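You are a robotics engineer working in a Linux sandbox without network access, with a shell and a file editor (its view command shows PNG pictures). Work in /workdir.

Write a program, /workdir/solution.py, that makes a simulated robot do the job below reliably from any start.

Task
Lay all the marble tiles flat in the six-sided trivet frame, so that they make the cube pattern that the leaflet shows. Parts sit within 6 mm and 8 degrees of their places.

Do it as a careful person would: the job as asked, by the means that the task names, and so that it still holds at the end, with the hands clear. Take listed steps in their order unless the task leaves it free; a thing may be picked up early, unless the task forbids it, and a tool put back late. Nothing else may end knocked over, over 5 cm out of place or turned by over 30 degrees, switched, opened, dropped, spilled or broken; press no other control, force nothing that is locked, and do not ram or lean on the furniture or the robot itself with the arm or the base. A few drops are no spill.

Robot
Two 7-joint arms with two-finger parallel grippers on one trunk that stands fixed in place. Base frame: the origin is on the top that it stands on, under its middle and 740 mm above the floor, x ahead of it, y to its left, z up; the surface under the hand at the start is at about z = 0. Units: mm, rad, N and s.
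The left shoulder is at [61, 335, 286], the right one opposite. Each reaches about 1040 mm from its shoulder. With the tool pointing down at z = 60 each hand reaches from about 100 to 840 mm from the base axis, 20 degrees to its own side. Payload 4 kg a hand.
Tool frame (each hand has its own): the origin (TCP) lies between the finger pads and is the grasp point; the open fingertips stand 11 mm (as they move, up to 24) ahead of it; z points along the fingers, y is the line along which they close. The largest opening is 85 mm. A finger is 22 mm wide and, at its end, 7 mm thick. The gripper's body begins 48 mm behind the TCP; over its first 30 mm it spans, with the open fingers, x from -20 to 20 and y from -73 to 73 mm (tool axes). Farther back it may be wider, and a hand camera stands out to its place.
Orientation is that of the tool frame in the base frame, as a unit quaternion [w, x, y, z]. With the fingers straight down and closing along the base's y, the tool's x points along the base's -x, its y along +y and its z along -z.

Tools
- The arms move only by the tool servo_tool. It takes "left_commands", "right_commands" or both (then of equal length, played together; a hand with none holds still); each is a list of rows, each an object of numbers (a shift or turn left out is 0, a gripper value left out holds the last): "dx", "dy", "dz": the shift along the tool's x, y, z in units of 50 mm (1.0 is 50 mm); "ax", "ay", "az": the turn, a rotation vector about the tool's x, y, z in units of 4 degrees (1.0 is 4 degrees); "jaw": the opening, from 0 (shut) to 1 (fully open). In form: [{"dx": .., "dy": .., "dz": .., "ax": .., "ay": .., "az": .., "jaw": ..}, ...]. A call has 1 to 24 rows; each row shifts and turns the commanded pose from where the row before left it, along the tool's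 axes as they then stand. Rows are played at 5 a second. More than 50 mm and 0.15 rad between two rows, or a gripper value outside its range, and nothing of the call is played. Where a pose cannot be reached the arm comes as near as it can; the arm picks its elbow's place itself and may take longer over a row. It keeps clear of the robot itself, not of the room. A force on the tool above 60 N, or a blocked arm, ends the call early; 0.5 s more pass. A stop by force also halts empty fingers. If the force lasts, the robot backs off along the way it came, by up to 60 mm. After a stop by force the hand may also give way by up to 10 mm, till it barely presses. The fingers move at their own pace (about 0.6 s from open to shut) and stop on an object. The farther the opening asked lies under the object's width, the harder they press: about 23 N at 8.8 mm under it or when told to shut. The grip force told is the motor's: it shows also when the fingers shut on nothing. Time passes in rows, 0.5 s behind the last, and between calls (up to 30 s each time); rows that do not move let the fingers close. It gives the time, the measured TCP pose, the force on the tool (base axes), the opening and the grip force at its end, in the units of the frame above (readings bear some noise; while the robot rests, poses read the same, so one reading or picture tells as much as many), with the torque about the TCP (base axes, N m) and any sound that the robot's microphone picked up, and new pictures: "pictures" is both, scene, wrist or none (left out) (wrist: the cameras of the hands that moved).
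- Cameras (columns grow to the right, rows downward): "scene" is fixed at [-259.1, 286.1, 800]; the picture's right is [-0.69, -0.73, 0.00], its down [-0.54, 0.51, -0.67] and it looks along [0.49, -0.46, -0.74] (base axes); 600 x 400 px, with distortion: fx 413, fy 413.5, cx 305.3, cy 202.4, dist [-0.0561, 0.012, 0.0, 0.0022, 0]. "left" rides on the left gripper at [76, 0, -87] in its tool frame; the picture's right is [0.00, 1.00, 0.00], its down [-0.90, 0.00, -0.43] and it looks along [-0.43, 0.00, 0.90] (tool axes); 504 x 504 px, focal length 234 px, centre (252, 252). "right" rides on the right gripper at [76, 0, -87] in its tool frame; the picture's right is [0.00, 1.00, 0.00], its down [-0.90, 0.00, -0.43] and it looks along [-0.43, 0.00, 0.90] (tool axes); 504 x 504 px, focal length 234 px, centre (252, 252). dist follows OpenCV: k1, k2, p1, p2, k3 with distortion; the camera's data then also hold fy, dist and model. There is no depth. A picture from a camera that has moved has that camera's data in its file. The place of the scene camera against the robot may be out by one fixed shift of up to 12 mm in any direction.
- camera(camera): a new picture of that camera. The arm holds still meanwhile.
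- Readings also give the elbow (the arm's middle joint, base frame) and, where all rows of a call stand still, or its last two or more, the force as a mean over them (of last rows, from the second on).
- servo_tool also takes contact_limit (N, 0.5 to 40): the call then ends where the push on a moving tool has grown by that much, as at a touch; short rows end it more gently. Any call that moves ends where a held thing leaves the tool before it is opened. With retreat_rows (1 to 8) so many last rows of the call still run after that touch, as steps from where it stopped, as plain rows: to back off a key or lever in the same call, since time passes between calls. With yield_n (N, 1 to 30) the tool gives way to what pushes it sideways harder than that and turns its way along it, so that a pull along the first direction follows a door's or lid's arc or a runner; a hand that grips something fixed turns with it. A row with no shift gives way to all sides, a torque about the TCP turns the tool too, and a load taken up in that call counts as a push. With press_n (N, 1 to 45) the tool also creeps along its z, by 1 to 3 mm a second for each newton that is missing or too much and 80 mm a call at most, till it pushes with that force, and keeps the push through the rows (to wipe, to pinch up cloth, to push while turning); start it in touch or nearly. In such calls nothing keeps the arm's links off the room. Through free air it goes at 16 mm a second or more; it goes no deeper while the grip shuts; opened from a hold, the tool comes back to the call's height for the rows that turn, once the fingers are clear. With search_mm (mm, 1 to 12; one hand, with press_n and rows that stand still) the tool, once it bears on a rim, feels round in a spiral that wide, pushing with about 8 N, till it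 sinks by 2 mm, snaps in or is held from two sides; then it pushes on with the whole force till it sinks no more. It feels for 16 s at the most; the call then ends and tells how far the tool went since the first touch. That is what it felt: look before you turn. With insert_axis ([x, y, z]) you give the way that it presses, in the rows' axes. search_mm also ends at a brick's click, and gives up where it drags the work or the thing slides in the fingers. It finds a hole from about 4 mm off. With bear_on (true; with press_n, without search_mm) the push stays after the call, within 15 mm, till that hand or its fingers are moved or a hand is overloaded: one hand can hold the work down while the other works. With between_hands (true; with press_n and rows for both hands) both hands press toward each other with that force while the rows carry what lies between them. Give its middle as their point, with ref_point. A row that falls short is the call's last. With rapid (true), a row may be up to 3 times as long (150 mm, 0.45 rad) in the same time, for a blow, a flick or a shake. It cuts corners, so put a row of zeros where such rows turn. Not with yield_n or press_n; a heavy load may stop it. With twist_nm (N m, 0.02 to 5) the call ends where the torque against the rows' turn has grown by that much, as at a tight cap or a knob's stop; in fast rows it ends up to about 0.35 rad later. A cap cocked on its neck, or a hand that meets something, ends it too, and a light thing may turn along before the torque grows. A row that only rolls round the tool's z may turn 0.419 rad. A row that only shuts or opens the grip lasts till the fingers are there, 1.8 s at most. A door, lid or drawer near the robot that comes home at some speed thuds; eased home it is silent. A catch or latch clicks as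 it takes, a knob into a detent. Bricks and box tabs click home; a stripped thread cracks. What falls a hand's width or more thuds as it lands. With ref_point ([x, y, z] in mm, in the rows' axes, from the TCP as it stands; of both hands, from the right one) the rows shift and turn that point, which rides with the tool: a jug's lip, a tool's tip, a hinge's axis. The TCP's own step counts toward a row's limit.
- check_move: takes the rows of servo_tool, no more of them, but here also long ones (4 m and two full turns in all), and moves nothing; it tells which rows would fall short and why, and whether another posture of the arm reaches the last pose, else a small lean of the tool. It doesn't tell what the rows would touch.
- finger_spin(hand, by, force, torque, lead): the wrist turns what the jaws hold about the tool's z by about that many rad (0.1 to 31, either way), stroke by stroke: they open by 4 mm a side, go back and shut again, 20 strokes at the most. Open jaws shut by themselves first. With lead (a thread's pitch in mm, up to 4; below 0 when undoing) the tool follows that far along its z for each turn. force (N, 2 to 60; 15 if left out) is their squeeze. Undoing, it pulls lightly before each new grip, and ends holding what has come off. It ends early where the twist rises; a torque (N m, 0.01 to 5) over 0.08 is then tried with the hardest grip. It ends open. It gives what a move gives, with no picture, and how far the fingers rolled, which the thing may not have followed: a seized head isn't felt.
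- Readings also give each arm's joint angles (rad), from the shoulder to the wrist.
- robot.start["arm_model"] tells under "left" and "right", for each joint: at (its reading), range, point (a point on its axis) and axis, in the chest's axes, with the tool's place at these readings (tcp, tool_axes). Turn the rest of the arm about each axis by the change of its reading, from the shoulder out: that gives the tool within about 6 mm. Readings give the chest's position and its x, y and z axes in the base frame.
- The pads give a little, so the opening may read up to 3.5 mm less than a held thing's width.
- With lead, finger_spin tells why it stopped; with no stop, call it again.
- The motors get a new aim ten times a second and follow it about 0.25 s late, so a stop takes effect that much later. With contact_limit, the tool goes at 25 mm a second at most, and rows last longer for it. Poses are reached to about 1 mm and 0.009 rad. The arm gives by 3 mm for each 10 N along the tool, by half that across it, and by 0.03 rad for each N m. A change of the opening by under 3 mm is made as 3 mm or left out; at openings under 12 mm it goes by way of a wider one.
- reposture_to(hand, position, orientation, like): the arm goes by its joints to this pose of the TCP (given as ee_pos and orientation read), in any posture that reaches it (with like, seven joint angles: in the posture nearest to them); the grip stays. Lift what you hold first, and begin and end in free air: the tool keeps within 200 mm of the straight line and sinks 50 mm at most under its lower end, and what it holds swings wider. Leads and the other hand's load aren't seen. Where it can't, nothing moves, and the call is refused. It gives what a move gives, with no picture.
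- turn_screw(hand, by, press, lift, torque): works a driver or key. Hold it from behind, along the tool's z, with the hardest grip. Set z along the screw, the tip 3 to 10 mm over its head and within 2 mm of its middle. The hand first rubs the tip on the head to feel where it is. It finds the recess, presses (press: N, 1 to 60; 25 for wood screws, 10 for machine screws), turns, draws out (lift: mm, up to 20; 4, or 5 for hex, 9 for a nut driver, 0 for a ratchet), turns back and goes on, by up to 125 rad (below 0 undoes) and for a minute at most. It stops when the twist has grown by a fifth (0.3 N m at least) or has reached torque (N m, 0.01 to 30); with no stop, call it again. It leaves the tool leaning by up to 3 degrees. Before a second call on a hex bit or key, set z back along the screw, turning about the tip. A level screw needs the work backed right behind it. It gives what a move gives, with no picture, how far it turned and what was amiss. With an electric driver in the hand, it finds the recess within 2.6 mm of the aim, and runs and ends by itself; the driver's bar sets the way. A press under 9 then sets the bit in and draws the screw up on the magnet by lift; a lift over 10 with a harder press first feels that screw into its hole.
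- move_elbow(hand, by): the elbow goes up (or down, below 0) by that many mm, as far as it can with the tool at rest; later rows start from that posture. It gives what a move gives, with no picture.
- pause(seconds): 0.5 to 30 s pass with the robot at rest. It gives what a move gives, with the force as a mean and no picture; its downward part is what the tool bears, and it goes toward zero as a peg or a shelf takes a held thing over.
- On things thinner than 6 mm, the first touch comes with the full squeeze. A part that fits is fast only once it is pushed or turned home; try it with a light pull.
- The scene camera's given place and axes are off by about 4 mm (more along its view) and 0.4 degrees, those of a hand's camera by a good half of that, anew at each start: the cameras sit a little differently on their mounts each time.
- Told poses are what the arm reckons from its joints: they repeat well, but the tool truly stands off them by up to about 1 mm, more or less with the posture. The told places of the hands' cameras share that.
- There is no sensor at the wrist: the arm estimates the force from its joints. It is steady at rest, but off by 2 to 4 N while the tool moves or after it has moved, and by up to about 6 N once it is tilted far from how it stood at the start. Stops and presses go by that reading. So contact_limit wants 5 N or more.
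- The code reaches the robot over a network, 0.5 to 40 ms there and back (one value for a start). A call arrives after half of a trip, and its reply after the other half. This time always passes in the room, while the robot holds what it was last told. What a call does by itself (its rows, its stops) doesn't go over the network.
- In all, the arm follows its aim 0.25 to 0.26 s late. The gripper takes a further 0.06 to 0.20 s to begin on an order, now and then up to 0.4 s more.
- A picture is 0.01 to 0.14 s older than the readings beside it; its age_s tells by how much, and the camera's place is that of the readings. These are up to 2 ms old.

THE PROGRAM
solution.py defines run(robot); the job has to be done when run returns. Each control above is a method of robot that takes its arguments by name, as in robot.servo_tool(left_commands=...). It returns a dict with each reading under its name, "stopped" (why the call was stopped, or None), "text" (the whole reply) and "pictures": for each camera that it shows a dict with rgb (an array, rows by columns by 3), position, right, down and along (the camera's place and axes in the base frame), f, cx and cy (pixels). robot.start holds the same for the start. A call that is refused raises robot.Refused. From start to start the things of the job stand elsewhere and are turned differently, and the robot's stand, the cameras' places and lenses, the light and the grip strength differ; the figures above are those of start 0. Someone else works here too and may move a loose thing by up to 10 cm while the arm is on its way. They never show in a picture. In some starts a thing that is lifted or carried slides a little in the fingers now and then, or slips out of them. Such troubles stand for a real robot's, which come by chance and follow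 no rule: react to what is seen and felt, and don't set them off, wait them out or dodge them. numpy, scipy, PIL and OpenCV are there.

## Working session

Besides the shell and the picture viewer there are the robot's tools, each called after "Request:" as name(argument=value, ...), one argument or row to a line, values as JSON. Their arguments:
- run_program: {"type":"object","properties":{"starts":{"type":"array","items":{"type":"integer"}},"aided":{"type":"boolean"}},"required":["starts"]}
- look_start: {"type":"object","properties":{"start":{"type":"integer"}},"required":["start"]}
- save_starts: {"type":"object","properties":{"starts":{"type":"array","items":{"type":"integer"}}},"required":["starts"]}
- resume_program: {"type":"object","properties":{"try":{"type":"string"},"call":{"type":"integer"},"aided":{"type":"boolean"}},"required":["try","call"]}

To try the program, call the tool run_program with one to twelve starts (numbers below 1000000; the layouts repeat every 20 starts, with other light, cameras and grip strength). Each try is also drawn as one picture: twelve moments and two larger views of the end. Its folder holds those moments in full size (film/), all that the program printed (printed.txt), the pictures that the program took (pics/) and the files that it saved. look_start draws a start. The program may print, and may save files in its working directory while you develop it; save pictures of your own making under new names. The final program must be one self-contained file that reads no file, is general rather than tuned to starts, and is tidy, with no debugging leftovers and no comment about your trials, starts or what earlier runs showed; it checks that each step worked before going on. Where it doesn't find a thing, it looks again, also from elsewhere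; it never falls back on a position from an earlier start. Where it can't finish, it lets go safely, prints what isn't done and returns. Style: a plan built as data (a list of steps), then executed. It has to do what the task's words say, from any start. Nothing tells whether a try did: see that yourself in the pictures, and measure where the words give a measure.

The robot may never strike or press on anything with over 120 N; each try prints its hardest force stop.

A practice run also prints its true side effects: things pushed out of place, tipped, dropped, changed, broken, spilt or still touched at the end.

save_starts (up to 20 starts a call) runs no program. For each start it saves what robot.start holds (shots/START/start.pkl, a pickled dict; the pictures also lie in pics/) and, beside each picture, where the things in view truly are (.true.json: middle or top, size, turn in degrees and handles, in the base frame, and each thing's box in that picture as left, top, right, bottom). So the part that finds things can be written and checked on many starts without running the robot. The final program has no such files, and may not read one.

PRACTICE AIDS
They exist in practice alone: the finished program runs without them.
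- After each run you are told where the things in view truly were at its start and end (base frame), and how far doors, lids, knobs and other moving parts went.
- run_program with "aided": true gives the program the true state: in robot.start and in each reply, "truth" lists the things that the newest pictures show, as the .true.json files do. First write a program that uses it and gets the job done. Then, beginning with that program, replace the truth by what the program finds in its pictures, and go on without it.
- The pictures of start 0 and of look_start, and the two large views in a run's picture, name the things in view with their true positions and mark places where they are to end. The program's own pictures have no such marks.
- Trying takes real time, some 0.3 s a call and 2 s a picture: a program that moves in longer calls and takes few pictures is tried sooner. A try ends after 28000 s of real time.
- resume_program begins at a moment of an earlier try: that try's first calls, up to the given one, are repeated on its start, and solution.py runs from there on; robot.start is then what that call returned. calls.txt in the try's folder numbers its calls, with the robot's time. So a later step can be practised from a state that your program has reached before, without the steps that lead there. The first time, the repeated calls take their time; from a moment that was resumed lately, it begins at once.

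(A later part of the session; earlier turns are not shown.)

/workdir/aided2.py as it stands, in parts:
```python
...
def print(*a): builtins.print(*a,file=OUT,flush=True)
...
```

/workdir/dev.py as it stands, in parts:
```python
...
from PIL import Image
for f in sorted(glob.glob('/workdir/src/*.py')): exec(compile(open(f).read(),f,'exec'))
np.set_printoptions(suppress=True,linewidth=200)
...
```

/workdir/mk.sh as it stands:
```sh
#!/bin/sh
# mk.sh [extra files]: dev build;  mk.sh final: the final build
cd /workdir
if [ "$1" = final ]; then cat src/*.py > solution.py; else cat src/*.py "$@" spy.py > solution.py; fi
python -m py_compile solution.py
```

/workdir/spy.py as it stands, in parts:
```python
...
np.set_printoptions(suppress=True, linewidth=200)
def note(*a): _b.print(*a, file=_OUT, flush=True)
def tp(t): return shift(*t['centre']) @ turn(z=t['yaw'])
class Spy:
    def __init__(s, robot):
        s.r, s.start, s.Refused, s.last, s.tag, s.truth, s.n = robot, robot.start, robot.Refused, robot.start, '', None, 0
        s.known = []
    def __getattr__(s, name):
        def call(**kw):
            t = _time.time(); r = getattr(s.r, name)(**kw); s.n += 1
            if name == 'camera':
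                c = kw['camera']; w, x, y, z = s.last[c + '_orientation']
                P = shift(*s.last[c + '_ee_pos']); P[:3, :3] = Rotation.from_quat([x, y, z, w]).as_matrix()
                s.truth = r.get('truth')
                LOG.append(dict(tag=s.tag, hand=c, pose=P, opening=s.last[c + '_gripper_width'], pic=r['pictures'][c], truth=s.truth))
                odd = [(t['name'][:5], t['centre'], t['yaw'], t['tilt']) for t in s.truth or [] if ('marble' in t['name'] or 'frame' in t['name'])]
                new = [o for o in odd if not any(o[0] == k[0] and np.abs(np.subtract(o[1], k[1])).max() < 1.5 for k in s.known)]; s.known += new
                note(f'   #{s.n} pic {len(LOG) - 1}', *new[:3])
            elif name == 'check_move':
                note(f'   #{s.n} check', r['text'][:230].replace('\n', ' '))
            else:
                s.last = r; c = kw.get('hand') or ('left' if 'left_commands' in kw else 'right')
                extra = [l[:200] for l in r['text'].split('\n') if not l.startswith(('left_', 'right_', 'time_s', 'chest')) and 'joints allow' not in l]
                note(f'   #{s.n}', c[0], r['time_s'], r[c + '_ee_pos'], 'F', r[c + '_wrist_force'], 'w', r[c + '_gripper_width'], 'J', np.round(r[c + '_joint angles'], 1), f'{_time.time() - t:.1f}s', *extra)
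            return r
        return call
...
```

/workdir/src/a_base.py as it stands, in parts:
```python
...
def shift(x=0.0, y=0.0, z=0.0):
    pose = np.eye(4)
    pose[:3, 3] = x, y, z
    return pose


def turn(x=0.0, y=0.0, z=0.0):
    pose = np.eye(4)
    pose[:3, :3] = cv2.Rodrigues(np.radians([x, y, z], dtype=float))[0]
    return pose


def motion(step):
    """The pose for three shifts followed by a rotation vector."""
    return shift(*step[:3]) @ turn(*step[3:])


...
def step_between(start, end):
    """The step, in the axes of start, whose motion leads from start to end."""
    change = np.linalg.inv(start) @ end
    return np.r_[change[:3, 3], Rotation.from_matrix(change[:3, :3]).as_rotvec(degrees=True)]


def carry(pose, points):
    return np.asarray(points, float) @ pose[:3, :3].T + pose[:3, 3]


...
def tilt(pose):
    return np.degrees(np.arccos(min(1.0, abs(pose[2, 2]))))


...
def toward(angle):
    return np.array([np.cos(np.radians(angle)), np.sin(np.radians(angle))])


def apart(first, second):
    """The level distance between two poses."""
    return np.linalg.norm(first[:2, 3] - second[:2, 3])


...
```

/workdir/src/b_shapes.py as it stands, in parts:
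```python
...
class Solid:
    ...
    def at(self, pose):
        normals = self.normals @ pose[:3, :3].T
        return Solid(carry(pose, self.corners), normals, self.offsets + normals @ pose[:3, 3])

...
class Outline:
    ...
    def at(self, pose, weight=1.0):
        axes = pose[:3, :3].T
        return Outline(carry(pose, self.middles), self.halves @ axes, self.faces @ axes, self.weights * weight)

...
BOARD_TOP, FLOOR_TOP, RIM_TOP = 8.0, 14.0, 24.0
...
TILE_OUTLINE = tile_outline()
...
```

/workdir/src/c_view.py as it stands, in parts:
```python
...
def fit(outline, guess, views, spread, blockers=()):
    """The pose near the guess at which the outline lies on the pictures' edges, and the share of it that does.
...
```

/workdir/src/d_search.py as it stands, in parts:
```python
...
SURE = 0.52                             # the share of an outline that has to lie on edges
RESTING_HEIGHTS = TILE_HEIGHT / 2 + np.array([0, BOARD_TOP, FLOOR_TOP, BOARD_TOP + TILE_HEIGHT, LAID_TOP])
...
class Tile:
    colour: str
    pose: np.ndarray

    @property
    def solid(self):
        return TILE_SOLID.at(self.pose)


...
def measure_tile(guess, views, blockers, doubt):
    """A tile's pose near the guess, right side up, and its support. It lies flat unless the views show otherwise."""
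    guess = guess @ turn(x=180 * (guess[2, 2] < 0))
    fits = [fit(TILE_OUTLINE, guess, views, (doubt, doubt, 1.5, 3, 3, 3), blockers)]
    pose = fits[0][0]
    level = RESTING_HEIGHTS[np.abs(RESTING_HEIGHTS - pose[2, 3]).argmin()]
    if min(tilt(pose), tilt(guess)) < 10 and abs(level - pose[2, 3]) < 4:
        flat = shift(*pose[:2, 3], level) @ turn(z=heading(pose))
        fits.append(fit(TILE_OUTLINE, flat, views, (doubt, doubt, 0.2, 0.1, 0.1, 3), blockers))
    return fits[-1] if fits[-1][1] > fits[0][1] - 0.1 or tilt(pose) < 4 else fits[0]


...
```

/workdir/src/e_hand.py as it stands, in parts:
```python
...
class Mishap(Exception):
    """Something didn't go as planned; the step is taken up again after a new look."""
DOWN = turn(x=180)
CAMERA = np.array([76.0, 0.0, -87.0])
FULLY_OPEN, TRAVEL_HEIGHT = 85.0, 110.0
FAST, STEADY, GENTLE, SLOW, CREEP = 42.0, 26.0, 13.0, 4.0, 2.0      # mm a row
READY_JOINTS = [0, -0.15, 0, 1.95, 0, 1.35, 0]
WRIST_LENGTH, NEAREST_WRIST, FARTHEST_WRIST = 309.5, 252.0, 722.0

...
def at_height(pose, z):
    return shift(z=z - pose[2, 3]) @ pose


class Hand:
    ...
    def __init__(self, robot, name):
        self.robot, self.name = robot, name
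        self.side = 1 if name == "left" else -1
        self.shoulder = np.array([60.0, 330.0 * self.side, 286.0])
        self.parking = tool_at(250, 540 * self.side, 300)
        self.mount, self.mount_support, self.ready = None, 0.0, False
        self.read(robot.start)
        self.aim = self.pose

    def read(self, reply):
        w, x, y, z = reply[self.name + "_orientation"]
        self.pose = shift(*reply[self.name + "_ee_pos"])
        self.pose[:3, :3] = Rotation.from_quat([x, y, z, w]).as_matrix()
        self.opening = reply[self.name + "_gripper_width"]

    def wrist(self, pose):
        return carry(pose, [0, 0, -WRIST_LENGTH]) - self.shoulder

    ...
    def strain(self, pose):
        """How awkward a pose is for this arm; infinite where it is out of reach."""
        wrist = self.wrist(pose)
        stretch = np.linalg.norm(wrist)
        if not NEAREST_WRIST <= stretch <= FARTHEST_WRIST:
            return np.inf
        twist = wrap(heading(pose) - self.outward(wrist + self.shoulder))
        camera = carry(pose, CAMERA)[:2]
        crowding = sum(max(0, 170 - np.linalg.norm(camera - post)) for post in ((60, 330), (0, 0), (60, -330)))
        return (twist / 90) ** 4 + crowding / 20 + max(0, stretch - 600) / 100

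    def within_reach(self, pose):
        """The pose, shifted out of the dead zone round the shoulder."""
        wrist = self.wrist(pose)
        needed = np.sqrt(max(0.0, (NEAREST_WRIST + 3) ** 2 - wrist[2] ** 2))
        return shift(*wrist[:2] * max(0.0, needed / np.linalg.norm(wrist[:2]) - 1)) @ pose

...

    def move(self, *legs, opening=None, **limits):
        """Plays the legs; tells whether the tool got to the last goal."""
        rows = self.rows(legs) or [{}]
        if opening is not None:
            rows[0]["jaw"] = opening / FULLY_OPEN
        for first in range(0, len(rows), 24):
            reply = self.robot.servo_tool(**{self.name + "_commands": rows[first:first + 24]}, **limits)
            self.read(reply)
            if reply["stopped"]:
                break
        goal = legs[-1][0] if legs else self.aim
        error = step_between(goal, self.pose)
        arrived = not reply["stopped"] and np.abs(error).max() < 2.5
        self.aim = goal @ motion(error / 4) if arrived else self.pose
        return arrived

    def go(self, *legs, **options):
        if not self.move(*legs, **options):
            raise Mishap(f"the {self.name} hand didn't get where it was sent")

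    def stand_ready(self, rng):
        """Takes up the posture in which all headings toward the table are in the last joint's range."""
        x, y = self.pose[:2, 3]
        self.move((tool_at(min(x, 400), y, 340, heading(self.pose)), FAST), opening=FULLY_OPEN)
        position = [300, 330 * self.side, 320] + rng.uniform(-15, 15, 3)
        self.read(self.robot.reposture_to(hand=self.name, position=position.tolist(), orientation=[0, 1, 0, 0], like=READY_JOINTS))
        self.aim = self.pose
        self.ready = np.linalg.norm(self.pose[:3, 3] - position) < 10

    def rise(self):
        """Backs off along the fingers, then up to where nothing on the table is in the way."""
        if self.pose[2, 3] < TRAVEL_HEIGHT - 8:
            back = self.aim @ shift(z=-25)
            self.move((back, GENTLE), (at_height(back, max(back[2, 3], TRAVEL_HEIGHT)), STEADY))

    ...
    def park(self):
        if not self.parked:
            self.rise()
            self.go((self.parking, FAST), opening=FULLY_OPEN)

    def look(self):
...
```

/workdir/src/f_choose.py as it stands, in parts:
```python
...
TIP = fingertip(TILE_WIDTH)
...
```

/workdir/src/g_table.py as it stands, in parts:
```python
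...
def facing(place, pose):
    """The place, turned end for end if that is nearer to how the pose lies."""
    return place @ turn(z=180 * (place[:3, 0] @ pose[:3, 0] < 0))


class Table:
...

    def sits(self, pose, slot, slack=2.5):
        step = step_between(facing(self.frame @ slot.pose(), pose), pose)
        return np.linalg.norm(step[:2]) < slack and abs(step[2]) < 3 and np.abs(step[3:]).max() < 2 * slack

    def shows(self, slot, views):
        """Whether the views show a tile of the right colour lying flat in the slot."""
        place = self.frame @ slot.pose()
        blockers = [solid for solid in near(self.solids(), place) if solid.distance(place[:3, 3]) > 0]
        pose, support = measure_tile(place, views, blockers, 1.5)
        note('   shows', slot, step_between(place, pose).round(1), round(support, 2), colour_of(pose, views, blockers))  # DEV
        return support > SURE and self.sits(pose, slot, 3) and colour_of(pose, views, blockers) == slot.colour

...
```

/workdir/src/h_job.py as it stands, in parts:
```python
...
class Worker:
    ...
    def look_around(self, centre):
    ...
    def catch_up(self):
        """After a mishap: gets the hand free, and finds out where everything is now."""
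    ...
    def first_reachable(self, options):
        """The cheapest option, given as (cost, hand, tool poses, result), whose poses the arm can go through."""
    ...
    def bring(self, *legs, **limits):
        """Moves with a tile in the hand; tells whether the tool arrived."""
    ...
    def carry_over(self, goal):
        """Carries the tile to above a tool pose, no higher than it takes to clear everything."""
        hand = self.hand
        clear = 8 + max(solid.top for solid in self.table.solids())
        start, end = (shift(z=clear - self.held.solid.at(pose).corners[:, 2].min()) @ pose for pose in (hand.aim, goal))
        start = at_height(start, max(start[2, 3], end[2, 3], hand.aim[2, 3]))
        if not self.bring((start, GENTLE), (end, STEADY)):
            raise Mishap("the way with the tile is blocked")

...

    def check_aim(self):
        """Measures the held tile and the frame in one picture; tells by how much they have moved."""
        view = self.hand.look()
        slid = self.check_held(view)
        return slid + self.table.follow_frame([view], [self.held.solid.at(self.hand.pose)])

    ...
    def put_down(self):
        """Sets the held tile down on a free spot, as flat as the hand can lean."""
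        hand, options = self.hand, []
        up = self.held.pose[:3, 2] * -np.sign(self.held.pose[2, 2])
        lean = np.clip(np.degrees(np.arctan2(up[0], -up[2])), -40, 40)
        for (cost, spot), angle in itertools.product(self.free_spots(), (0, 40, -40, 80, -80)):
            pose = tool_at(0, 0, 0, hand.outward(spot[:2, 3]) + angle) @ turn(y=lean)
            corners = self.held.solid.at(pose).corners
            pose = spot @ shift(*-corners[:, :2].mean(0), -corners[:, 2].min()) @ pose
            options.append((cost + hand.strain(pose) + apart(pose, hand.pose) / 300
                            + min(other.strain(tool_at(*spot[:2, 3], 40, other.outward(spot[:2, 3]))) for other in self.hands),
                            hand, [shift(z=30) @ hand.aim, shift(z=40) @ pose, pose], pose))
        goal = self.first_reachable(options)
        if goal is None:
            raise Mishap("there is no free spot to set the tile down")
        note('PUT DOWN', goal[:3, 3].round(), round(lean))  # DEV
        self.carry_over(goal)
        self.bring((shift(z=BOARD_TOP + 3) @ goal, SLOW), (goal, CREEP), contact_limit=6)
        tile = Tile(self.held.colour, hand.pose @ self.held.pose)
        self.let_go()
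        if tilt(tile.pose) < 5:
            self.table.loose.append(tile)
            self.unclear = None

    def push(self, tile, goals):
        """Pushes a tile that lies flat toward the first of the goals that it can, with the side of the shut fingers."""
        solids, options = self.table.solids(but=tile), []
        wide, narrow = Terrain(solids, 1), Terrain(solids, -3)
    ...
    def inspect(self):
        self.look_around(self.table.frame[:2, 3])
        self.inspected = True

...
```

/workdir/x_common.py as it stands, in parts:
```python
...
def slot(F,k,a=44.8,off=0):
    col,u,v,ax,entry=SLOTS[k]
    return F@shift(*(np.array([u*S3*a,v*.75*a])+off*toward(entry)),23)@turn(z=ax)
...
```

```bash
cd /workdir && f=runs/009_start3/log.txt; n=$(grep -n "lay tile 7" $f | head -1 | cut -d: -f1); sed -n "$((n-40)),$((n))p" $f | grep -v '^   #' | cut -c1-150 | sed 's/Slot(colour=//' | head -18; cat > st.py <<'E'
import sys,re,glob,numpy as np
np.set_printoptions(suppress=True,linewidth=200)
L=[l for p in sys.argv[1:] for f in sorted(glob.glob(f'runs/{p}_*/log.txt')) for l in open(f)]
num=lambda s:[float(x) for x in re.findall(r'-?\d+\.?\d*',s)]
for key in('confirm','shows','held','frame support'):
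    A=np.array([num(l.split(')')[-1]) for l in L if l.startswith('   '+key)])
    print(key,len(A)); 
    for c in A.T: print('   ',np.percentile(c,[0,2,16,50,84,98,100]).round(2))
print('stops',sum('changed by as much' in l for l in L),'short',sum('out of reach' in l for l in L),'checks',sum(' check ' in l for l in L),'failed',sum('fall short' in l for l in L))
E
python st.py 009; grep -h -A22 -m2 "slipped" runs/009_start{0,8}/log.txt | grep -E "cand|stock|PICK|PUSH|pic.*\(" | cut -c1-170
```

```text
   frame support 0.67
   cand [267.9  13.7  25.9] 13 0.33 0.58 black
   cand [240.9  77.   23.1] 0 0.3 0.71 None
   shows 'black', column=-3, row=1, axis=60) [ 1.  -1.1  0.2  0.  -0.   0.7] 0.81 black
   shows 'green', column=-1, row=1, axis=120) [ 1.1 -1.1  1.1 -5.6 -3.2 -1.6] 0.86 green
   shows 'black', column=1, row=1, axis=60) [-3.   0.3  0.1 -0.   0.  -0.3] 0.7 black
   shows 'green', column=3, row=1, axis=120) [ 0.7 -0.7 -2.1 -1.8 -4.7  2.6] 0.83 green
   shows 'white', column=-2, row=0, axis=0) [ 0.8  0.6  0.2  0.   0.  -0.3] 0.89 white
   shows 'white', column=2, row=0, axis=0) [-0.3 -0.4  0.1  0.   0.   0.3] 0.82 white
   shows 'black', column=-1, row=-1, axis=60) [ 3.2 -0.1  0.1  0.   0.  -1.1] 0.62 black
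   shows 'green', column=-3, row=-1, axis=120) [ 0.8 -0.2 -0.   0.  -0.  -2.1] 0.68 green
   shows 'green', column=1, row=-1, axis=120) [-0.4 -0.8  0.1 -0.  -0.   0. ] 0.77 green
   cand [229.2   1.7  23.1] 0 0.51 0.62 black
   cand [149.6 163.7  43. ] 49 0.43 0.81 None
   cand [160.8 -27.2  37. ] 13 0.31 0.54 black
   cand [240.9  77.   23.1] 0 0.3 0.71 None
   shows 'black', column=-3, row=1, axis=60) [ 1.  -1.1  0.2  0.  -0.   0.7] 0.81 black
   shows 'green', column=-1, row=1, axis=120) [ 1.1 -1.1  1.1 -5.6 -3.2 -1.6] 0.86 green
confirm 101
    [-3.4 -1.2 -0.5  0.   0.5  1.1  1.6]
    [-1.5 -1.2 -0.5 -0.1  0.5  1.2  1.6]
    [-1.1 -0.3 -0.1  0.1  0.2  1.2  2. ]
    [-4.2 -3.9  0.   0.   0.   3.5  3.6]
    [-3.1 -2.   0.   0.   0.   2.   2.8]
    [-2.2 -1.1 -0.5  0.1  0.7  1.3  1.7]
    [0.6  0.65 0.76 0.81 0.88 0.94 0.96]
shows 146
    [-3.   -3.   -0.58  0.    0.88  1.73  3.2 ]
    [-2.3  -1.31 -0.78 -0.1   0.68  1.33  1.6 ]
    [-2.1  -0.2   0.    0.1   0.3   0.65  4.9 ]
    [-5.6 -1.8  0.   0.   0.   0.   2.9]
    [-4.7 -3.2  0.   0.   0.   0.   3.6]
    [-3.3  -3.01 -1.   -0.1   0.7   2.61  3.1 ]
    [0.59 0.62 0.68 0.77 0.86 0.92 0.94]
held 84
    [0.55 0.57 0.66 0.77 0.88 0.96 0.98]
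    [0.6  0.65 0.73 0.84 0.94 0.98 0.98]
    [-2.6  -1.7  -0.5   0.    0.7   1.37  1.8 ]
    [-1.6  -1.43 -0.9  -0.3   0.1   1.37  1.7 ]
    [-4.2  -3.73 -1.27 -0.3   3.6   4.37  4.8 ]
frame support 147
    [0.   0.   0.68 0.77 0.83 0.86 0.89]
stops 0 short 2 checks 442 failed 389
   #61 pic 20 ('black', [305.0, -210.0, 17.0], -76.0, 0)
   cand [ 304.4 -210.9   17. ] 0 0.51 0.75 black
stock 2 [('black', [304.0, -211.0, 17.0])] Counter()
PICK black [ 304.4 -210.9   17. ] tilt 0 right cost 0.1 open 54.0 lean 0 True
   #182 pic 61 ('black', [284.0, -390.0, 17.0], -17.0, 0)
   cand [ 283.3 -390.1   17.1] 0 0.6 0.76 black
stock 9 [('black', [283.0, -390.0, 17.0])] Counter()
PICK black [ 283.3 -390.1   17.1] tilt 0 right cost 1.3 open 54.0 lean 12 True
   #125 pic 43 ('white', [325.0, 165.0, 17.0], -87.0, 0)
   cand [325.1 165.9  16.8] 0 0.45 0.79 white
   cand [250.    6.8  40.9] 0 0.34 0.56 white
   cand [180.2  35.7  38. ] 14 0.32 0.53 white
stock 5 [('white', [325.0, 166.0, 17.0])] Counter()
PICK white [325.1 165.9  16.8] tilt 0 left cost 0.1 open 54.0 lean 0 True
   #170 pic 59 ('green', [202.0, -237.0, 17.0], 4.0, 0)
   cand [ 202.9 -236.2   17.1] 0 0.59 0.75 green
stock 7 [('green', [202.0, -236.0, 17.0])] Counter()
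PICK green [ 202.4 -236.    17. ] tilt 0 left cost 0.1 open 54.0 lean 0 True
```

```bash
cd /workdir && cat > ed.py <<'E'
import glob
def rep(old,new,count=1):
    hits=[f for f in sorted(glob.glob('/workdir/src/*.py'))+['/workdir/spy.py'] if old in open(f).read()]
    assert len(hits)==1,(hits,old[:80])
    s=open(hits[0]).read(); assert count==0 or s.count(old)==count,(s.count(old),old[:80])
    open(hits[0],'w').write(s.replace(old,new))
def between(a,b,new):
    hits=[f for f in sorted(glob.glob('/workdir/src/*.py')) if a in open(f).read()]
    assert len(hits)==1,(hits,a)
    s=open(hits[0]).read(); i=s.index(a); j=len(s) if b is None else s.index(b,i)
    open(hits[0],'w').write(s[:i]+new+s[j:])
E
python - <<'E'
from ed import *
rep('''WRIST_LENGTH, NEAREST_WRIST''','''JITTER = np.diag([0.5, 0.5, 0.5, 0.3, 0.3, 0.3]) ** 2               # how exactly the arm takes up a pose
POSTS = np.array([(60, 330), (0, 0), (60, -330)])                    # the shoulders and the trunk
WRIST_LENGTH, NEAREST_WRIST''')
rep('''        self.read(robot.start)
        self.aim = self.pose
''','''        self.read(robot.start)
        self.reset_aim()
''')
rep('''        self.aim = self.pose
        self.ready''','''        self.reset_aim()
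        self.ready''')
rep('''    def wrist(self, pose):''','''    def reset_aim(self):
        self.aim, self.aim_doubt = self.pose, 4 * JITTER

    def track_aim(self, goal):
        """Rows build on the commanded pose, which isn't told: a Kalman filter estimates it from the readings."""
        change = np.linalg.inv(self.aim) @ goal
        lever = 100 * np.array([step_between(change, motion(step) @ change) for step in np.eye(6) / 100]).T
        doubt = lever @ self.aim_doubt @ lever.T + 0.03 * JITTER
        gain = doubt @ np.linalg.inv(doubt + JITTER)
        self.aim, self.aim_doubt = goal @ motion(gain @ step_between(goal, self.pose)), doubt - gain @ doubt

    def wrist(self, pose):''')
between('''        camera = carry(pose, CAMERA)[:2]''','''    def within_reach''','''        gaps = np.linalg.norm(np.array([carry(pose, CAMERA), wrist + self.shoulder])[:, None, :2] - POSTS, axis=2)
        return (twist / 90) ** 4 + np.maximum([[170], [200]] - gaps, 0).sum() / 20 + max(0, stretch - 600) / 100

''')
between('''    def move(self, *legs''','''    def stand_ready''','''    def move(self, *legs, opening=None, **limits):
        """Plays the legs; tells whether nothing stopped the tool or kept it short."""
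        rows = self.rows(legs) or [{}]
        if opening is not None:
            rows[0]["jaw"] = opening / FULLY_OPEN
        for first in range(0, len(rows), 24):
            reply = self.robot.servo_tool(**{self.name + "_commands": rows[first:first + 24]}, **limits)
            self.read(reply)
            if reply["stopped"] or "out of reach" in reply["text"]:
                self.reset_aim()
                return False
        self.track_aim(legs[-1][0] if legs else self.aim)
        return True

    def go(self, *legs, **options):
        """Moves to the last goal and makes up for any rest."""
        self.move(*legs, **options)
        goal = legs[-1][0]
        if 2 < np.abs(step_between(goal, self.pose)).max() < 15 and "contact_limit" not in options:
            self.move((goal, GENTLE))
        if np.abs(step_between(goal, self.pose)).max() > 2.5:
            raise Mishap(f"the {self.name} hand didn't get where it was sent")

''')
between('''    def rise(self):''','''    @property
    def parked''','''    def lift(self, height):
        """Goes straight up; where the robot itself is in the way, up and toward the middle of the table."""
        goal = at_height(self.aim, height)
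        inward = TABLE_MIDDLE - goal[:2, 3]
        return any(self.move((shift(*way * inward / np.linalg.norm(inward)) @ goal, GENTLE)) for way in (0, 15, 40))

    def rise(self):
        """Backs off along the fingers, then up to where nothing on the table is in the way."""
        if self.pose[2, 3] < TRAVEL_HEIGHT - 8:
            back = self.aim @ shift(z=-25)
            if not self.move((back, GENTLE), (at_height(back, max(back[2, 3], TRAVEL_HEIGHT)), STEADY)):
                self.lift(TRAVEL_HEIGHT)

''')
rep('''            self.go((self.parking, FAST), opening=FULLY_OPEN)
''','''            if not self.move((self.parking, FAST), opening=FULLY_OPEN):
                self.ready = False
                raise Mishap(f"the {self.name} arm is stuck in its posture")
''')
rep('''FULLY_OPEN, TRAVEL_HEIGHT = 85.0, 110.0
''','''FULLY_OPEN, TRAVEL_HEIGHT, TABLE_MIDDLE = 85.0, 110.0, np.array([400.0, 0.0])
''')
rep('''    level = RESTING_HEIGHTS[np.abs(RESTING_HEIGHTS - pose[2, 3]).argmin()]
    if min(tilt(pose), tilt(guess)) < 10 and abs(level - pose[2, 3]) < 4:''','''    height = (pose[2, 3] + guess[2, 3]) / 2
    level = RESTING_HEIGHTS[np.abs(RESTING_HEIGHTS - height).argmin()]
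    if min(tilt(pose), tilt(guess)) < 10 and abs(level - height) < 4:''')
rep("or tilt(pose) < 4 else","or tilt(pose) < 5 else")
between('''    def sits(''','''    def shows''','''    def sits(self, pose, slot, slack=2.3):
        """Whether a tile lies flat on the frame's floor with its sides within the slack of the slot's."""
        x, y, z, *turned = np.abs(step_between(facing(self.frame @ slot.pose(), pose), pose))
        return toward(60) @ (x, y) < slack and z < 4 and tilt(pose) < 8 and turned[2] < 2 * slack

''')
rep("self.sits(pose, slot, 3)","self.sits(pose, slot, 2.8)")
between('''        start = at_height(start, max(start[2, 3], end''','''    def check_aim''','''        height = max(start[2, 3], end[2, 3], hand.aim[2, 3])
        if not self.bring((at_height(start, height), GENTLE), (end, STEADY)):
            hand.lift(height + 5)
            if not self.bring((end, STEADY)):
                raise Mishap("the way with the tile is blocked")

    def check_held(self, view):
        """Follows the tile if it has slid or tipped in the fingers; tells how far it has."""
        pads, in_pads = self.hand.pose @ shift(z=TIP), shift(z=-TIP) @ self.held.pose
        slid, tipped = (fit(TILE_OUTLINE.at(in_pads), pads, [view], spread)
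                        for spread in ((3, 0.4, 0.2, 0.3, 0.3, 0.4), (4, 0.4, 1.5, 0.3, 5, 0.4)))
        pose, support = tipped if slid[1] < min(0.6, tipped[1] - 0.2) else slid
        along, _, down, _, pitch, _ = step_between(pads, pose) * (support > SURE - 0.07)
        note('   held', round(slid[1], 2), round(tipped[1], 2), np.round([along, down, pitch], 1), (shift(along, 0, down + TIP) @ turn(y=pitch) @ in_pads)[:3, 3].round(1) - carry(np.linalg.inv(self.hand.pose), truly(self.hand.robot, pads)['centre']).round(1), truly(self.hand.robot, pads)['tilt'])  # DEV
        self.held.pose = shift(along, 0, down + TIP) @ turn(y=pitch) @ in_pads
        return np.linalg.norm([along, down, pitch / 2])

''')
between('''        goal = self.first_reachable(options)
        if goal is None:''','''        tile = Tile(self.held.colour, hand.pose''','''        goal = self.first_reachable(options)
        note('PUT DOWN', goal is not None and goal[:3, 3].round(), round(lean))  # DEV
        try:
            if goal is not None:
                self.carry_over(goal)
        finally:
            if self.held:
                self.set_down()

    def set_down(self):
        """Lowers the held tile till it touches, and lets go."""
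        hand = self.hand
        goal = shift(z=-self.held.solid.at(hand.aim).corners[:, 2].min()) @ hand.aim
        self.bring((shift(z=BOARD_TOP + 3) @ goal, SLOW), (goal, CREEP), contact_limit=6)
''')
rep('''        if tilt(tile.pose) < 5:
            self.table.loose''','''        if tilt(tile.pose) < 5 and tile.pose[2, 3] < FLOOR_TOP + 5:
            self.table.loose''')
rep('''        self.look_around(self.table.frame[:2, 3])
        self.inspected = True''','''        self.unclear = self.table.frame[:2, 3]
        self.catch_up()
        self.inspected = True''')
rep('''class Spy:''','''def truly(robot, P):
    return min([t for t in robot.truth or [] if 'marble' in t['name']] or [dict(centre=[0, 0, 0], tilt=0, yaw=0)], key=lambda t: np.linalg.norm(t['centre'] - P[:3, 3]))
INJECT = globals().get('INJECT', 0)
class Spy:
    def inject(s, kw):
        c = 'left' if 'left_commands' in kw else 'right'; rows = kw[c + '_commands']; L = s.last
        if not (INJECT and 36 < L[c + '_gripper_width'] < 40) or 'jaw' in rows[0] or STATE['slot'] in STATE['hit']: return None
        w, x, y, z = L[c + '_orientation']; P = shift(*L[c + '_ee_pos']); P[:3, :3] = Rotation.from_quat([x, y, z, w]).as_matrix(); P0 = P; ks = []
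        F = [k[1] for k in s.known if k[0] == 'trive'][-1]; others = [t['centre'] for t in s.truth if 'marble' in t['name'] and apart(tp(t), P0) > 25]
        for k, row in enumerate(rows):
            P = P @ motion(np.array([row.get(n, 0) for n in ('dx', 'dy', 'dz', 'ax', 'ay', 'az')]) * [50, 50, 50, 4, 4, 4])
            if (apart(P, shift(*F)) < 115 or any(apart(P, shift(*o)) < 40 for o in others)) and P[2, 3] > 60: ks.append(k)
        if not ks or s.rng.random() > INJECT * (0.6 if 'contact_limit' in kw else 1): return None
        k = s.rng.choice(ks); STATE['hit'].append(STATE['slot']); f = s.rng.uniform(.3, 1)
        rows = rows[:k] + [{n: v * f for n, v in rows[k].items()}]; rows[-1]['jaw'] = .65
        r = dict(s.r.servo_tool(**{c + '_commands': rows})); r[c + '_gripper_width'] = 0.0; r['stopped'] = 'INJECTED'; note('INJECTED')
        return r''')
rep("r = getattr(s.r, name)(**kw); s.n += 1","r = (name == 'servo_tool' and s.inject(kw)) or getattr(s.r, name)(**kw); s.n += 1")
rep("        s.known = []\n","        s.known = []; s.rng = np.random.default_rng(int(robot.start['pictures']['left']['rgb'].sum()))\n")
rep("def note(*a): _b.print(*a, file=_OUT, flush=True)","STATE = dict(slot=None, hit=[])\ndef print(*a):\n    if ':' not in a[0] or 'Not done' in a[0]: _b.print(*a)\ndef note(*a):\n    _b.print(*a, file=_OUT, flush=True)\n    if a[0] == 'FILL': STATE['slot'] = a[1]")
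E
echo "INJECT = 0.65" > inj.py; ./mk.sh inj.py
```

```text
(no output)
```

Request:
run_program(
  starts=[2,3,4,5,6,7],
  aided=true,
)

```text
start 2: the program ran to its end; ended at 1155 s after 865 calls; force stops 0; side effects: none; picture: runs/010_start2/film.png
truly, at the start (base frame, mm): trivet frame middle [345.0, 81.0, 16.0], turned -84.0 degrees; white marble tile middle [347.0, 382.0, 17.0], turned -87.0 degrees; white marble tile middle [344.0, 272.0, 17.0], turned -87.0 degrees; white marble tile middle [419.0, 270.0, 17.0], turned -92.0 degrees; green marble tile middle [275.0, 418.0, 17.0], turned -75.0 degrees; green marble tile middle [249.0, -134.0, 17.0], turned 177.0 degrees; green marble tile middle [264.0, -214.0, 17.0], turned -93.0 degrees; green marble tile middle [445.0, 368.0, 17.0], turned 26.0 degrees; black marble tile middle [339.0, -214.0, 17.0], turned -90.0 degrees; black marble tile middle [262.0, 246.0, 17.0], turned -76.0 degrees; black marble tile middle [422.0, -194.0, 17.0], turned -80.0 degrees; black marble tile middle [366.0, -105.0, 17.0], turned 22.0 degrees; second tile board middle [339.0, -159.0, 4.0], turned -90.0 degrees; trivet leaflet middle [617.0, 109.0, 133.0], turned -87.0 degrees; first tile board middle [345.0, 327.0, 4.0], turned -92.0 degrees
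truly, at the end (base frame, mm): trivet frame middle [345.0, 81.0, 16.0], turned -84.0 degrees; white marble tile middle [347.0, 382.0, 17.0], turned -87.0 degrees; white marble tile middle [344.0, 272.0, 17.0], turned -87.0 degrees; white marble tile middle [419.0, 270.0, 17.0], turned -92.0 degrees; green marble tile middle [275.0, 418.0, 17.0], turned -75.0 degrees; green marble tile middle [371.0, 101.0, 23.0], turned -146.0 degrees; green marble tile middle [264.0, -214.0, 17.0], turned -93.0 degrees; green marble tile middle [445.0, 368.0, 17.0], turned 26.0 degrees; black marble tile middle [339.0, -214.0, 17.0], turned -90.0 degrees; black marble tile middle [262.0, 246.0, 17.0], turned -76.0 degrees; black marble tile middle [422.0, -194.0, 17.0], turned -80.0 degrees; black marble tile middle [372.0, 142.0, 23.0], turned -24.0 degrees; first tile board middle [345.0, 327.0, 4.0], turned -92.0 degrees
Not done: lay tile 2 (green); lay tile 3 (black); lay tile 4 (green); lay tile 5 (white); lay tile 6 (white); lay tile 7 (black); lay tile 8 (green); lay tile 9 (green); lay tile 10 (black); lay tile 11 (white)

start 3: the program ran to its end; ended at 804 s after 584 calls; force stops 0; side effects: none; picture: runs/010_start3/film.png
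truly, at the start (base frame, mm): trivet frame middle [201.0, 24.0, 16.0], turned 83.0 degrees; white marble tile middle [245.0, 320.0, 17.0], turned -85.0 degrees; white marble tile middle [245.0, 210.0, 17.0], turned -86.0 degrees; white marble tile middle [320.0, 210.0, 17.0], turned -90.0 degrees; green marble tile middle [170.0, 320.0, 17.0], turned -93.0 degrees; green marble tile middle [137.0, -144.0, 17.0], turned -102.0 degrees; green marble tile middle [338.0, 359.0, 17.0], turned -20.0 degrees; black marble tile middle [266.0, -282.0, 17.0], turned 77.0 degrees; black marble tile middle [129.0, 211.0, 17.0], turned -162.0 degrees; black marble tile middle [245.0, -150.0, 17.0], turned -83.0 degrees; black marble tile middle [164.0, -232.0, 17.0], turned 172.0 degrees; trivet leaflet middle [503.0, 26.0, 133.0], turned -88.0 degrees; second tile board middle [245.0, -205.0, 4.0], turned -90.0 degrees; first tile board middle [245.0, 265.0, 4.0], turned -90.0 degrees
truly, at the end (base frame, mm): trivet frame middle [201.0, 24.0, 16.0], turned 83.0 degrees; white marble tile middle [268.0, 15.0, 23.0], turned -97.0 degrees; white marble tile middle [206.0, 62.0, 23.0], turned -97.0 degrees; white marble tile middle [195.0, -14.0, 23.0], turned -98.0 degrees; green marble tile middle [237.0, 40.0, 23.0], turned 23.0 degrees; green marble tile middle [165.0, 10.0, 23.0], turned -158.0 degrees; green marble tile middle [226.0, -38.0, 23.0], turned -157.0 degrees; green marble tile middle [175.0, 86.0, 23.0], turned 23.0 degrees; black marble tile middle [170.0, 47.0, 23.0], turned 142.0 degrees; black marble tile middle [274.0, 124.0, 19.0], turned 160.0 degrees; black marble tile middle [161.0, -30.0, 23.0], turned 143.0 degrees; black marble tile middle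 [231.0, 0.0, 23.0], turned 143.0 degrees; first tile board middle [245.0, 265.0, 4.0], turned -90.0 degrees; second tile board middle [245.0, -205.0, 4.0], turned -90.0 degrees
Not done: lay tile 10 (black)

start 4: the program ran to its end; ended at 1580 s after 1042 calls; force stops 2, the hardest at 67 N; side effects: none; picture: runs/010_start4/film.png
truly, at the start (base frame, mm): trivet frame middle [325.0, 37.0, 16.0], turned 3.0 degrees; white marble tile middle [285.0, 307.0, 17.0], turned 92.0 degrees; white marble tile middle [276.0, 208.0, 17.0], turned 97.0 degrees; white marble tile middle [370.0, 210.0, 17.0], turned -90.0 degrees; green marble tile middle [220.0, 320.0, 17.0], turned -93.0 degrees; green marble tile middle [200.0, -110.0, 17.0], turned 17.0 degrees; green marble tile middle [370.0, 320.0, 17.0], turned -91.0 degrees; black marble tile middle [343.0, -271.0, 17.0], turned 37.0 degrees; black marble tile middle [185.0, 243.0, 17.0], turned -171.0 degrees; black marble tile middle [295.0, -150.0, 17.0], turned -83.0 degrees; black marble tile middle [370.0, -150.0, 17.0], turned -86.0 degrees; trivet leaflet middle [564.0, 57.0, 133.0], turned -92.0 degrees; first tile board middle [295.0, 265.0, 4.0], turned -90.0 degrees; second tile board middle [295.0, -205.0, 4.0], turned -90.0 degrees
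truly, at the end (base frame, mm): trivet frame middle [324.0, 37.0, 16.0], turned 3.0 degrees; white marble tile middle [285.0, 307.0, 17.0], turned 92.0 degrees; white marble tile middle [287.0, 35.0, 23.0], turned 3.0 degrees; white marble tile middle [363.0, 38.0, 23.0], turned -177.0 degrees; green marble tile middle [269.0, 0.0, 23.0], turned -57.0 degrees; green marble tile middle [301.0, 70.0, 23.0], turned 123.0 degrees; green marble tile middle [306.0, -66.0, 19.0], turned 162.0 degrees; green marble tile middle [378.0, 74.0, 23.0], turned -58.0 degrees; black marble tile middle [308.0, 2.0, 23.0], turned 63.0 degrees; black marble tile middle [185.0, 243.0, 17.0], turned -171.0 degrees; black marble tile middle [263.0, 68.0, 23.0], turned -117.0 degrees; black marble tile middle [339.0, 71.0, 23.0], turned -117.0 degrees; first tile board middle [295.0, 265.0, 4.0], turned -90.0 degrees
Not done: lay tile 2 (green); lay tile 3 (black); lay tile 4 (green); lay tile 9 (green); lay tile 10 (black); lay tile 11 (white)

start 5: the program ran to its end; ended at 1172 s after 894 calls; force stops 0; side effects: none; picture: runs/010_start5/film.png
truly, at the start (base frame, mm): trivet frame middle [189.0, 75.0, 16.0], turned 178.0 degrees; white marble tile middle [245.0, 370.0, 17.0], turned -85.0 degrees; white marble tile middle [245.0, 260.0, 17.0], turned -86.0 degrees; white marble tile middle [320.0, 260.0, 17.0], turned -90.0 degrees; green marble tile middle [170.0, 370.0, 17.0], turned -93.0 degrees; green marble tile middle [166.0, -120.0, 17.0], turned -22.0 degrees; green marble tile middle [158.0, -233.0, 17.0], turned -83.0 degrees; green marble tile middle [332.0, 398.0, 17.0], turned 118.0 degrees; black marble tile middle [249.0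, -183.0, 17.0], turned 83.0 degrees; black marble tile middle [170.0, 260.0, 17.0], turned -89.0 degrees; black marble tile middle [343.0, -193.0, 17.0], turned -7.0 degrees; black marble tile middle [320.0, -100.0, 17.0], turned -86.0 degrees; trivet leaflet middle [533.0, 152.0, 133.0], turned -97.0 degrees; first tile board middle [245.0, 315.0, 4.0], turned -90.0 degrees; second tile board middle [245.0, -155.0, 4.0], turned -90.0 degrees
truly, at the end (base frame, mm): trivet frame middle [189.0, 75.0, 16.0], turned 178.0 degrees; white marble tile middle [245.0, 370.0, 17.0], turned -85.0 degrees; white marble tile middle [245.0, 260.0, 17.0], turned -86.0 degrees; white marble tile middle [320.0, 260.0, 17.0], turned -90.0 degrees; green marble tile middle [170.0, 370.0, 17.0], turned -93.0 degrees; green marble tile middle [204.0, 45.0, 23.0], turned -60.0 degrees; green marble tile middle [158.0, -233.0, 17.0], turned -83.0 degrees; green marble tile middle [332.0, 398.0, 17.0], turned 118.0 degrees; black marble tile middle [249.0, -183.0, 17.0], turned 83.0 degrees; black marble tile middle [170.0, 260.0, 17.0], turned -89.0 degrees; black marble tile middle [343.0, -193.0, 17.0], turned -7.0 degrees; black marble tile middle [245.0, 39.0, 23.0], turned -122.0 degrees; first tile board middle [245.0, 315.0, 4.0], turned -90.0 degrees
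Not done: lay tile 2 (green); lay tile 3 (black); lay tile 4 (green); lay tile 5 (white); lay tile 6 (white); lay tile 7 (black); lay tile 8 (green); lay tile 9 (green); lay tile 10 (black); lay tile 11 (white)

start 6: the program ran to its end; ended at 1227 s after 622 calls; force stops 0; side effects: none; picture: runs/010_start6/film.png
truly, at the start (base frame, mm): trivet frame middle [283.0, -11.0, 16.0], turned -87.0 degrees; white marble tile middle [292.0, 275.0, 17.0], turned -87.0 degrees; white marble tile middle [290.0, 165.0, 17.0], turned -87.0 degrees; white marble tile middle [365.0, 163.0, 17.0], turned -92.0 degrees; green marble tile middle [214.0, 303.0, 17.0], turned -45.0 degrees; green marble tile middle [220.0, -200.0, 17.0], turned -93.0 degrees; green marble tile middle [191.0, -305.0, 17.0], turned 107.0 degrees; green marble tile middle [358.0, 327.0, 17.0], turned 82.0 degrees; black marble tile middle [374.0, -200.0, 17.0], turned 22.0 degrees; black marble tile middle [218.0, 148.0, 17.0], turned -102.0 degrees; black marble tile middle [289.0, -167.0, 17.0], turned 88.0 degrees; black marble tile middle [355.0, -311.0, 17.0], turned -89.0 degrees; trivet leaflet middle [552.0, 10.0, 133.0], turned -89.0 degrees; first tile board middle [291.0, 220.0, 4.0], turned -91.0 degrees; second tile board middle [295.0, -255.0, 4.0], turned -90.0 degrees
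truly, at the end (base frame, mm): trivet frame middle [283.0, -11.0, 16.0], turned -87.0 degrees; white marble tile middle [285.0, -50.0, 23.0], turned -87.0 degrees; white marble tile middle [215.0, -14.0, 23.0], turned -87.0 degrees; white marble tile middle [281.0, 27.0, 23.0], turned -87.0 degrees; green marble tile middle [245.0, 45.0, 23.0], turned 33.0 degrees; green marble tile middle [315.0, 10.0, 23.0], turned -148.0 degrees; green marble tile middle [319.0, -68.0, 23.0], turned 32.0 degrees; green marble tile middle [321.0, 192.0, 27.0], turned 89.0 degrees; black marble tile middle [249.0, 6.0, 23.0], turned 152.0 degrees; black marble tile middle [314.0, 49.0, 23.0], turned 153.0 degrees; black marble tile middle [317.0, -28.0, 23.0], turned 152.0 degrees; black marble tile middle [252.0, -71.0, 23.0], turned -27.0 degrees; second tile board middle [295.0, -255.0, 4.0], turned -90.0 degrees; first tile board middle [291.0, 220.0, 4.0], turned -91.0 degrees
Not done: lay tile 9 (green)

start 7: the program ran to its end; ended at 1181 s after 749 calls; force stops 0; side effects: none; picture: runs/010_start7/film.png
truly, at the start (base frame, mm): trivet frame middle [344.0, -58.0, 16.0], turned -90.0 degrees; white marble tile middle [349.0, 275.0, 17.0], turned 101.0 degrees; white marble tile middle [335.0, 106.0, 17.0], turned 89.0 degrees; white marble tile middle [420.0, 110.0, 17.0], turned -90.0 degrees; green marble tile middle [269.0, 258.0, 17.0], turned 102.0 degrees; green marble tile middle [437.0, -357.0, 17.0], turned 158.0 degrees; green marble tile middle [260.0, -372.0, 17.0], turned -95.0 degrees; green marble tile middle [436.0, 242.0, 17.0], turned -37.0 degrees; black marble tile middle [335.0, -374.0, 17.0], turned -91.0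 degrees; black marble tile middle [250.0, 77.0, 17.0], turned -26.0 degrees; black marble tile middle [265.0, -232.0, 17.0], turned 127.0 degrees; black marble tile middle [425.0, -260.0, 17.0], turned -87.0 degrees; trivet leaflet middle [581.0, -74.0, 133.0], turned -91.0 degrees; second tile board middle [336.0, -319.0, 4.0], turned -91.0 degrees; first tile board middle [345.0, 165.0, 4.0], turned -90.0 degrees
truly, at the end (base frame, mm): trivet frame middle [344.0, -58.0, 16.0], turned -90.0 degrees; white marble tile middle [349.0, 275.0, 17.0], turned 101.0 degrees; white marble tile middle [345.0, -20.0, 23.0], turned 90.0 degrees; white marble tile middle [344.0, -97.0, 23.0], turned -89.0 degrees; green marble tile middle [378.0, -40.0, 23.0], turned 31.0 degrees; green marble tile middle [378.0, -117.0, 23.0], turned -150.0 degrees; black marble tile middle [378.0, -78.0, 23.0], turned -29.0 degrees; black marble tile middle [379.0, -2.0, 23.0], turned -29.0 degrees; black marble tile middle [310.0, -39.0, 23.0], turned 150.0 degrees; black marble tile middle [425.0, -260.0, 17.0], turned -87.0 degrees; second tile board middle [336.0, -319.0, 4.0], turned -91.0 degrees
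Not done: lay tile 1 (black); lay tile 3 (black); lay tile 9 (green); lay tile 10 (black); lay tile 11 (white)
```

```bash
cd /workdir; cat > ev.py <<'E'
import sys,re,glob
for f in sorted(glob.glob(f'runs/{sys.argv[1]}*/log.txt')):
    out=[];cur=None
    for n,l in enumerate(open(f),1):
        if l.startswith('FILL'):
            k=l
            if k!=cur: cur=k; out.append(f"\n  [{n}]{l.split(chr(39))[1][0]}{','.join(re.findall(r'-?[0-9]+',l)[:2])}:")
        elif l.startswith('PICK'): m=re.search(r'tilt (\d+)',l); out.append('P'+(m[1] if m[1]!='0' else ''))
        elif l.startswith('PUSH'): out.append('push')
        elif l.startswith('PUT'): out.append('put')
        elif l.startswith('INJ'): out.append('INJ')
        elif l.startswith('survey'): out.append('survey')
        elif l.startswith('MISHAP'):
            for key,s in (('slipped','slip'),('was sent','!go'),('gripped','!nogrip'),('lie flat','!flat'),('was seen','!gone'),('two sides','!width'),('is seen','!none'),('frame isn','!frame'),('into its','!insert'),('blocked','!blocked'),('stuck','!stuck'),('','!'+l[7:60].strip())):
                if key in l:
                    if not(s=='slip' and out[-1]=='INJ'): out.append(s)
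                    break
    lines=[x for x in ' '.join(out).split('\n') if not re.fullmatch(r'\s*\S+: P( INJ| slip)?( P\d*| push)?\s*',x) and x.strip()!='survey']
    print(f.split('/')[1],'inj',out.count('INJ'),'slips',out.count('slip'),*[x[:170] for x in lines[:int(sys.argv[2]) if len(sys.argv)>2 else 6]],sep=' |')
E
python ev.py 010 5 | sed 's/| *\[/\n   [/g'
```

```text
010_start2 |inj |2 |slips |0 
   [95]g-1,1: P INJ !nogrip !nogrip !nogrip !nogrip !nogrip !nogrip !nogrip !nogrip !nogrip  
   [253]b1,1: !nogrip !nogrip !nogrip !nogrip !nogrip !nogrip !nogrip !nogrip !nogrip !nogrip  
   [393]g3,1: !nogrip !nogrip !nogrip !nogrip !nogrip !nogrip !nogrip !nogrip !nogrip !nogrip  
   [533]w-2,0: !nogrip !nogrip !nogrip !nogrip !nogrip !nogrip !nogrip !nogrip !nogrip !nogrip  
   [673]w2,0: !nogrip !nogrip !nogrip !nogrip !nogrip !nogrip !nogrip !nogrip !nogrip !nogrip 
010_start3 |inj |6 |slips |1 
   [87]b1,1: P INJ survey P !insert put survey P  
   [313]w-2,0: P INJ push P  
   [439]g-3,-1: P INJ P17 !go P16  
   [572]b3,-1: P16 INJ P88 put P slip P45 !go P43 !blocked put P88 put P89 put !nogrip P89 !go P89 !go 
010_start4 |inj |8 |slips |0 
   [222]w-2,0: P INJ survey P survey  
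   [470]g-3,-1: P INJ !nogrip P16 !width push  
   [578]g1,-1: P17 !go P18 !go P17 !go P18 !go P16 INJ P75 !gone  
   [737]b-1,-1: P9 !width push  
   [819]g1,-1: P86 !gone P !width survey !none survey P !width 
010_start5 |inj |2 |slips |0 
   [38]b-3,1: P INJ P !insert put P  
   [132]g-1,1: P INJ !nogrip !nogrip !nogrip !nogrip !nogrip !nogrip !nogrip !nogrip !nogrip  
   [291]b1,1: !nogrip !nogrip !nogrip !nogrip !nogrip !nogrip !nogrip !nogrip !nogrip !nogrip  
   [431]g3,1: !nogrip !nogrip !nogrip !nogrip !nogrip !nogrip !nogrip !nogrip !nogrip !nogrip  
   [571]w-2,0: !nogrip !nogrip !nogrip !nogrip !nogrip !nogrip !nogrip !nogrip !nogrip !nogrip 
010_start6 |inj |8 |slips |0 
   [222]w-2,0: P INJ push push  
   [306]w2,0: P INJ survey P survey  
   [439]b-1,-1: P INJ P !blocked put P  
   [573]g1,-1: P53 !gone survey !none survey !none survey !none survey !none survey !none survey !none survey !none survey !none survey !none survey  
   [874]b3,-1: P survey 
010_start7 |inj |6 |slips |0 
   [281]b-3,1: P !insert put P !insert put P !insert put P !insert put P !insert put P !insert put P !insert put P !insert put  
   [702]g1,-1: P39 INJ !nogrip  
   [763]b1,1: !nogrip !nogrip !nogrip !nogrip !nogrip !nogrip !nogrip !nogrip  
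   [899]g1,-1: !nogrip !nogrip !nogrip !nogrip !nogrip !nogrip !nogrip !nogrip  
   [1041]b3,-1: !nogrip !nogrip !nogrip !nogrip !nogrip !nogrip !nogrip !nogrip !nogrip !nogrip 
```

```bash
cd /workdir && cat > lg.sh <<'E'
#!/bin/sh
# lg.sh run from to [filter]
sed -n "$2,$3p" runs/$1/log.txt | grep -vE "${4:-^xxx}" | sed -E "s/Slot\(colour='(.)[a-z]*', column=(-?.), row=(-?.), axis=[0-9]*\)/\1\2,\3/; s/ J \[[^]]*\] [0-9.]*s//; s/\.0\b//g; s/ +/ /g; s/\((left|right) hand\): the force on the tool changed.*/TOUCH/; s/, / /g" | cut -c1-${W:-150}
E
chmod +x lg.sh; echo S2; ./lg.sh 010_start2 108 135 '#[0-9]+ [lr] |pic [0-9]+$'; echo S7; ./lg.sh 010_start7 262 312 'pic [0-9]+$|w 8[45]'
```

```text
S2
 held 0.84 0.87 [-0.2 0. -0.1] [-0.3 0.3 0.3] 0
 frame support 0.8
INJECTED
MISHAP lay tile 2 (green) the tile slipped out of the fingers
look around [371. 101.]
 #66 pic 22 ('green' [371 101 23] -146 0)
 frame support 0.71
 cand [370.6 101.1 23. ] 0 0.5 0.68 green
 shows b-3,1 [-1.6 0.7 -0.1 0. -0. 1.8] 0.68 black
stock 1 [('green' [371 101 23])] Counter()
FILL g-1,1
MISHAP lay tile 2 (green) no green tile can be gripped
look around [371. 101.]
S7
 confirm [-0.6 -0.7 -0.1 -0. -0. 1. ] 0.89 white
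 #154 l 230 [371.9 12.2 87.3] F [0.6 -1.8 0.4] w 54
 #155 l 231.7 [372.2 11.9 67.7] F [-0.3 0.1 0.5] w 54
 confirm [ 0.3 0.9 -0.1 -0. 0. 0.1] 0.73 white
 #157 l 232.7 [372.1 12 67.8] F [-0.5 0.1 1] w 37.9
 #158 l 235 [338.7 -94.7 117.5] F [-1.5 -0.6 0.2] w 37.9
 #159 pic 55 ('white' [339 -95 91] -90 0)
 held 0.82 0.85 [ 0. -0. -0.2] [0.7 0. 0.3] 0
 frame support 0.69
 #160 l 239.8 [343.1 -95.6 56.6] F [-1.1 0.1 0.5] w 37.9
 #161 pic 56 ('white' [344 -96 30] -90 0)
 held 0.7 0.86 [-0. -0.1 -0.2] [0.4 0.5 0.1] 0
 frame support 0.79
 #162 l 241 [343.2 -95.6 56.7] F [-1.1 0.1 0.9] w 45.1
 #163 l 242.3 [343.4 -96.3 110.9] F [0.3 -0.9 2.6] w 45.1
 #164 pic 57 ('white' [344 -96 23] -89 0)
 frame support 0.72
 shows w2,0 [-1. -1.1 -0. 0. -0. 0.8] 0.89 white
FILL b-3,1
 #165 check every row is in reach
PICK black [ 265.3 -232.7 16.9] tilt 0 left cost 0.1 open 54 lean 0 True
 #166 l 244.2 [264.6 -232.1 102] F [0 1.2 -0.8] w 54
 confirm [0.1 0.8 0.1 0. 0. 0. ] 0.84 black
 #168 l 245.3 [266.1 -232.1 63.7] F [0.2 1 1.3] w 54
 #169 l 247 [266.2 -232.6 42.4] F [0.2 0.4 0.4] w 54
 confirm [-0.2 -0.9 -0. 0. 0. -0.3] 0.85 black
 #171 l 248 [266.3 -232.7 42.6] F [0.2 0.1 0.5] w 37.9
 #172 l 252.1 [378.7 3.6 116.2] F [-1 -0.8 -1.1] w 37.9
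 #173 pic 60 ('black' [378 5 90] 150 0)
 held 0.89 0.91 [-0.3 0. -0. ] [ 0.9 0.1 -0.5] 0
 frame support 0.83
 #174 l 256 [380.2 2.6 66.9] F [-1.7 2 1.2] w 37.9 stopped in row 17 TOUCH
 #175 l 257.5 [380.5 2.5 116.1] F [-1.3 -0.3 -0.7] w 37.9
 #176 pic 61 ('black' [380 4 90] 150 0)
 held 0.89 0.91 [-0. 0. -0.] [ 0.9 0.3 -0.4] 0
 frame support 0.84
 #177 l 261.5 [379.3 2.3 66.8] F [-1.8 0.6 -0.2] w 37.9 stopped in row 17 TOUCH
 #178 l 263 [379.9 2.6 115.5] F [-0.7 -1 -1.1] w 37.9
 held 0.9 0.92 [-0. 0. -0.] [1.2 0. 0.2] 0
 frame support 0.84
 #180 l 267 [379.3 2.5 67] F [-1.1 0.8 1] w 37.9 stopped in row 17 TOUCH
 #181 l 268.5 [379.5 2.8 115.9] F [0.1 2.1 -1.4] w 37.9
 held 0.91 0.92 [-0. 0. -0.] [ 0.7 0.2 -0.1] 0
 frame support 0.83
 #183 l 272.5 [380.8 4 66.8] F [-0.6 -0.1 0.6] w 37.9 stopped in row 17 TOUCH
 #184 l 274 [380.1 3.4 116.5] F [0.1 0.7 -1.6] w 37.9
```

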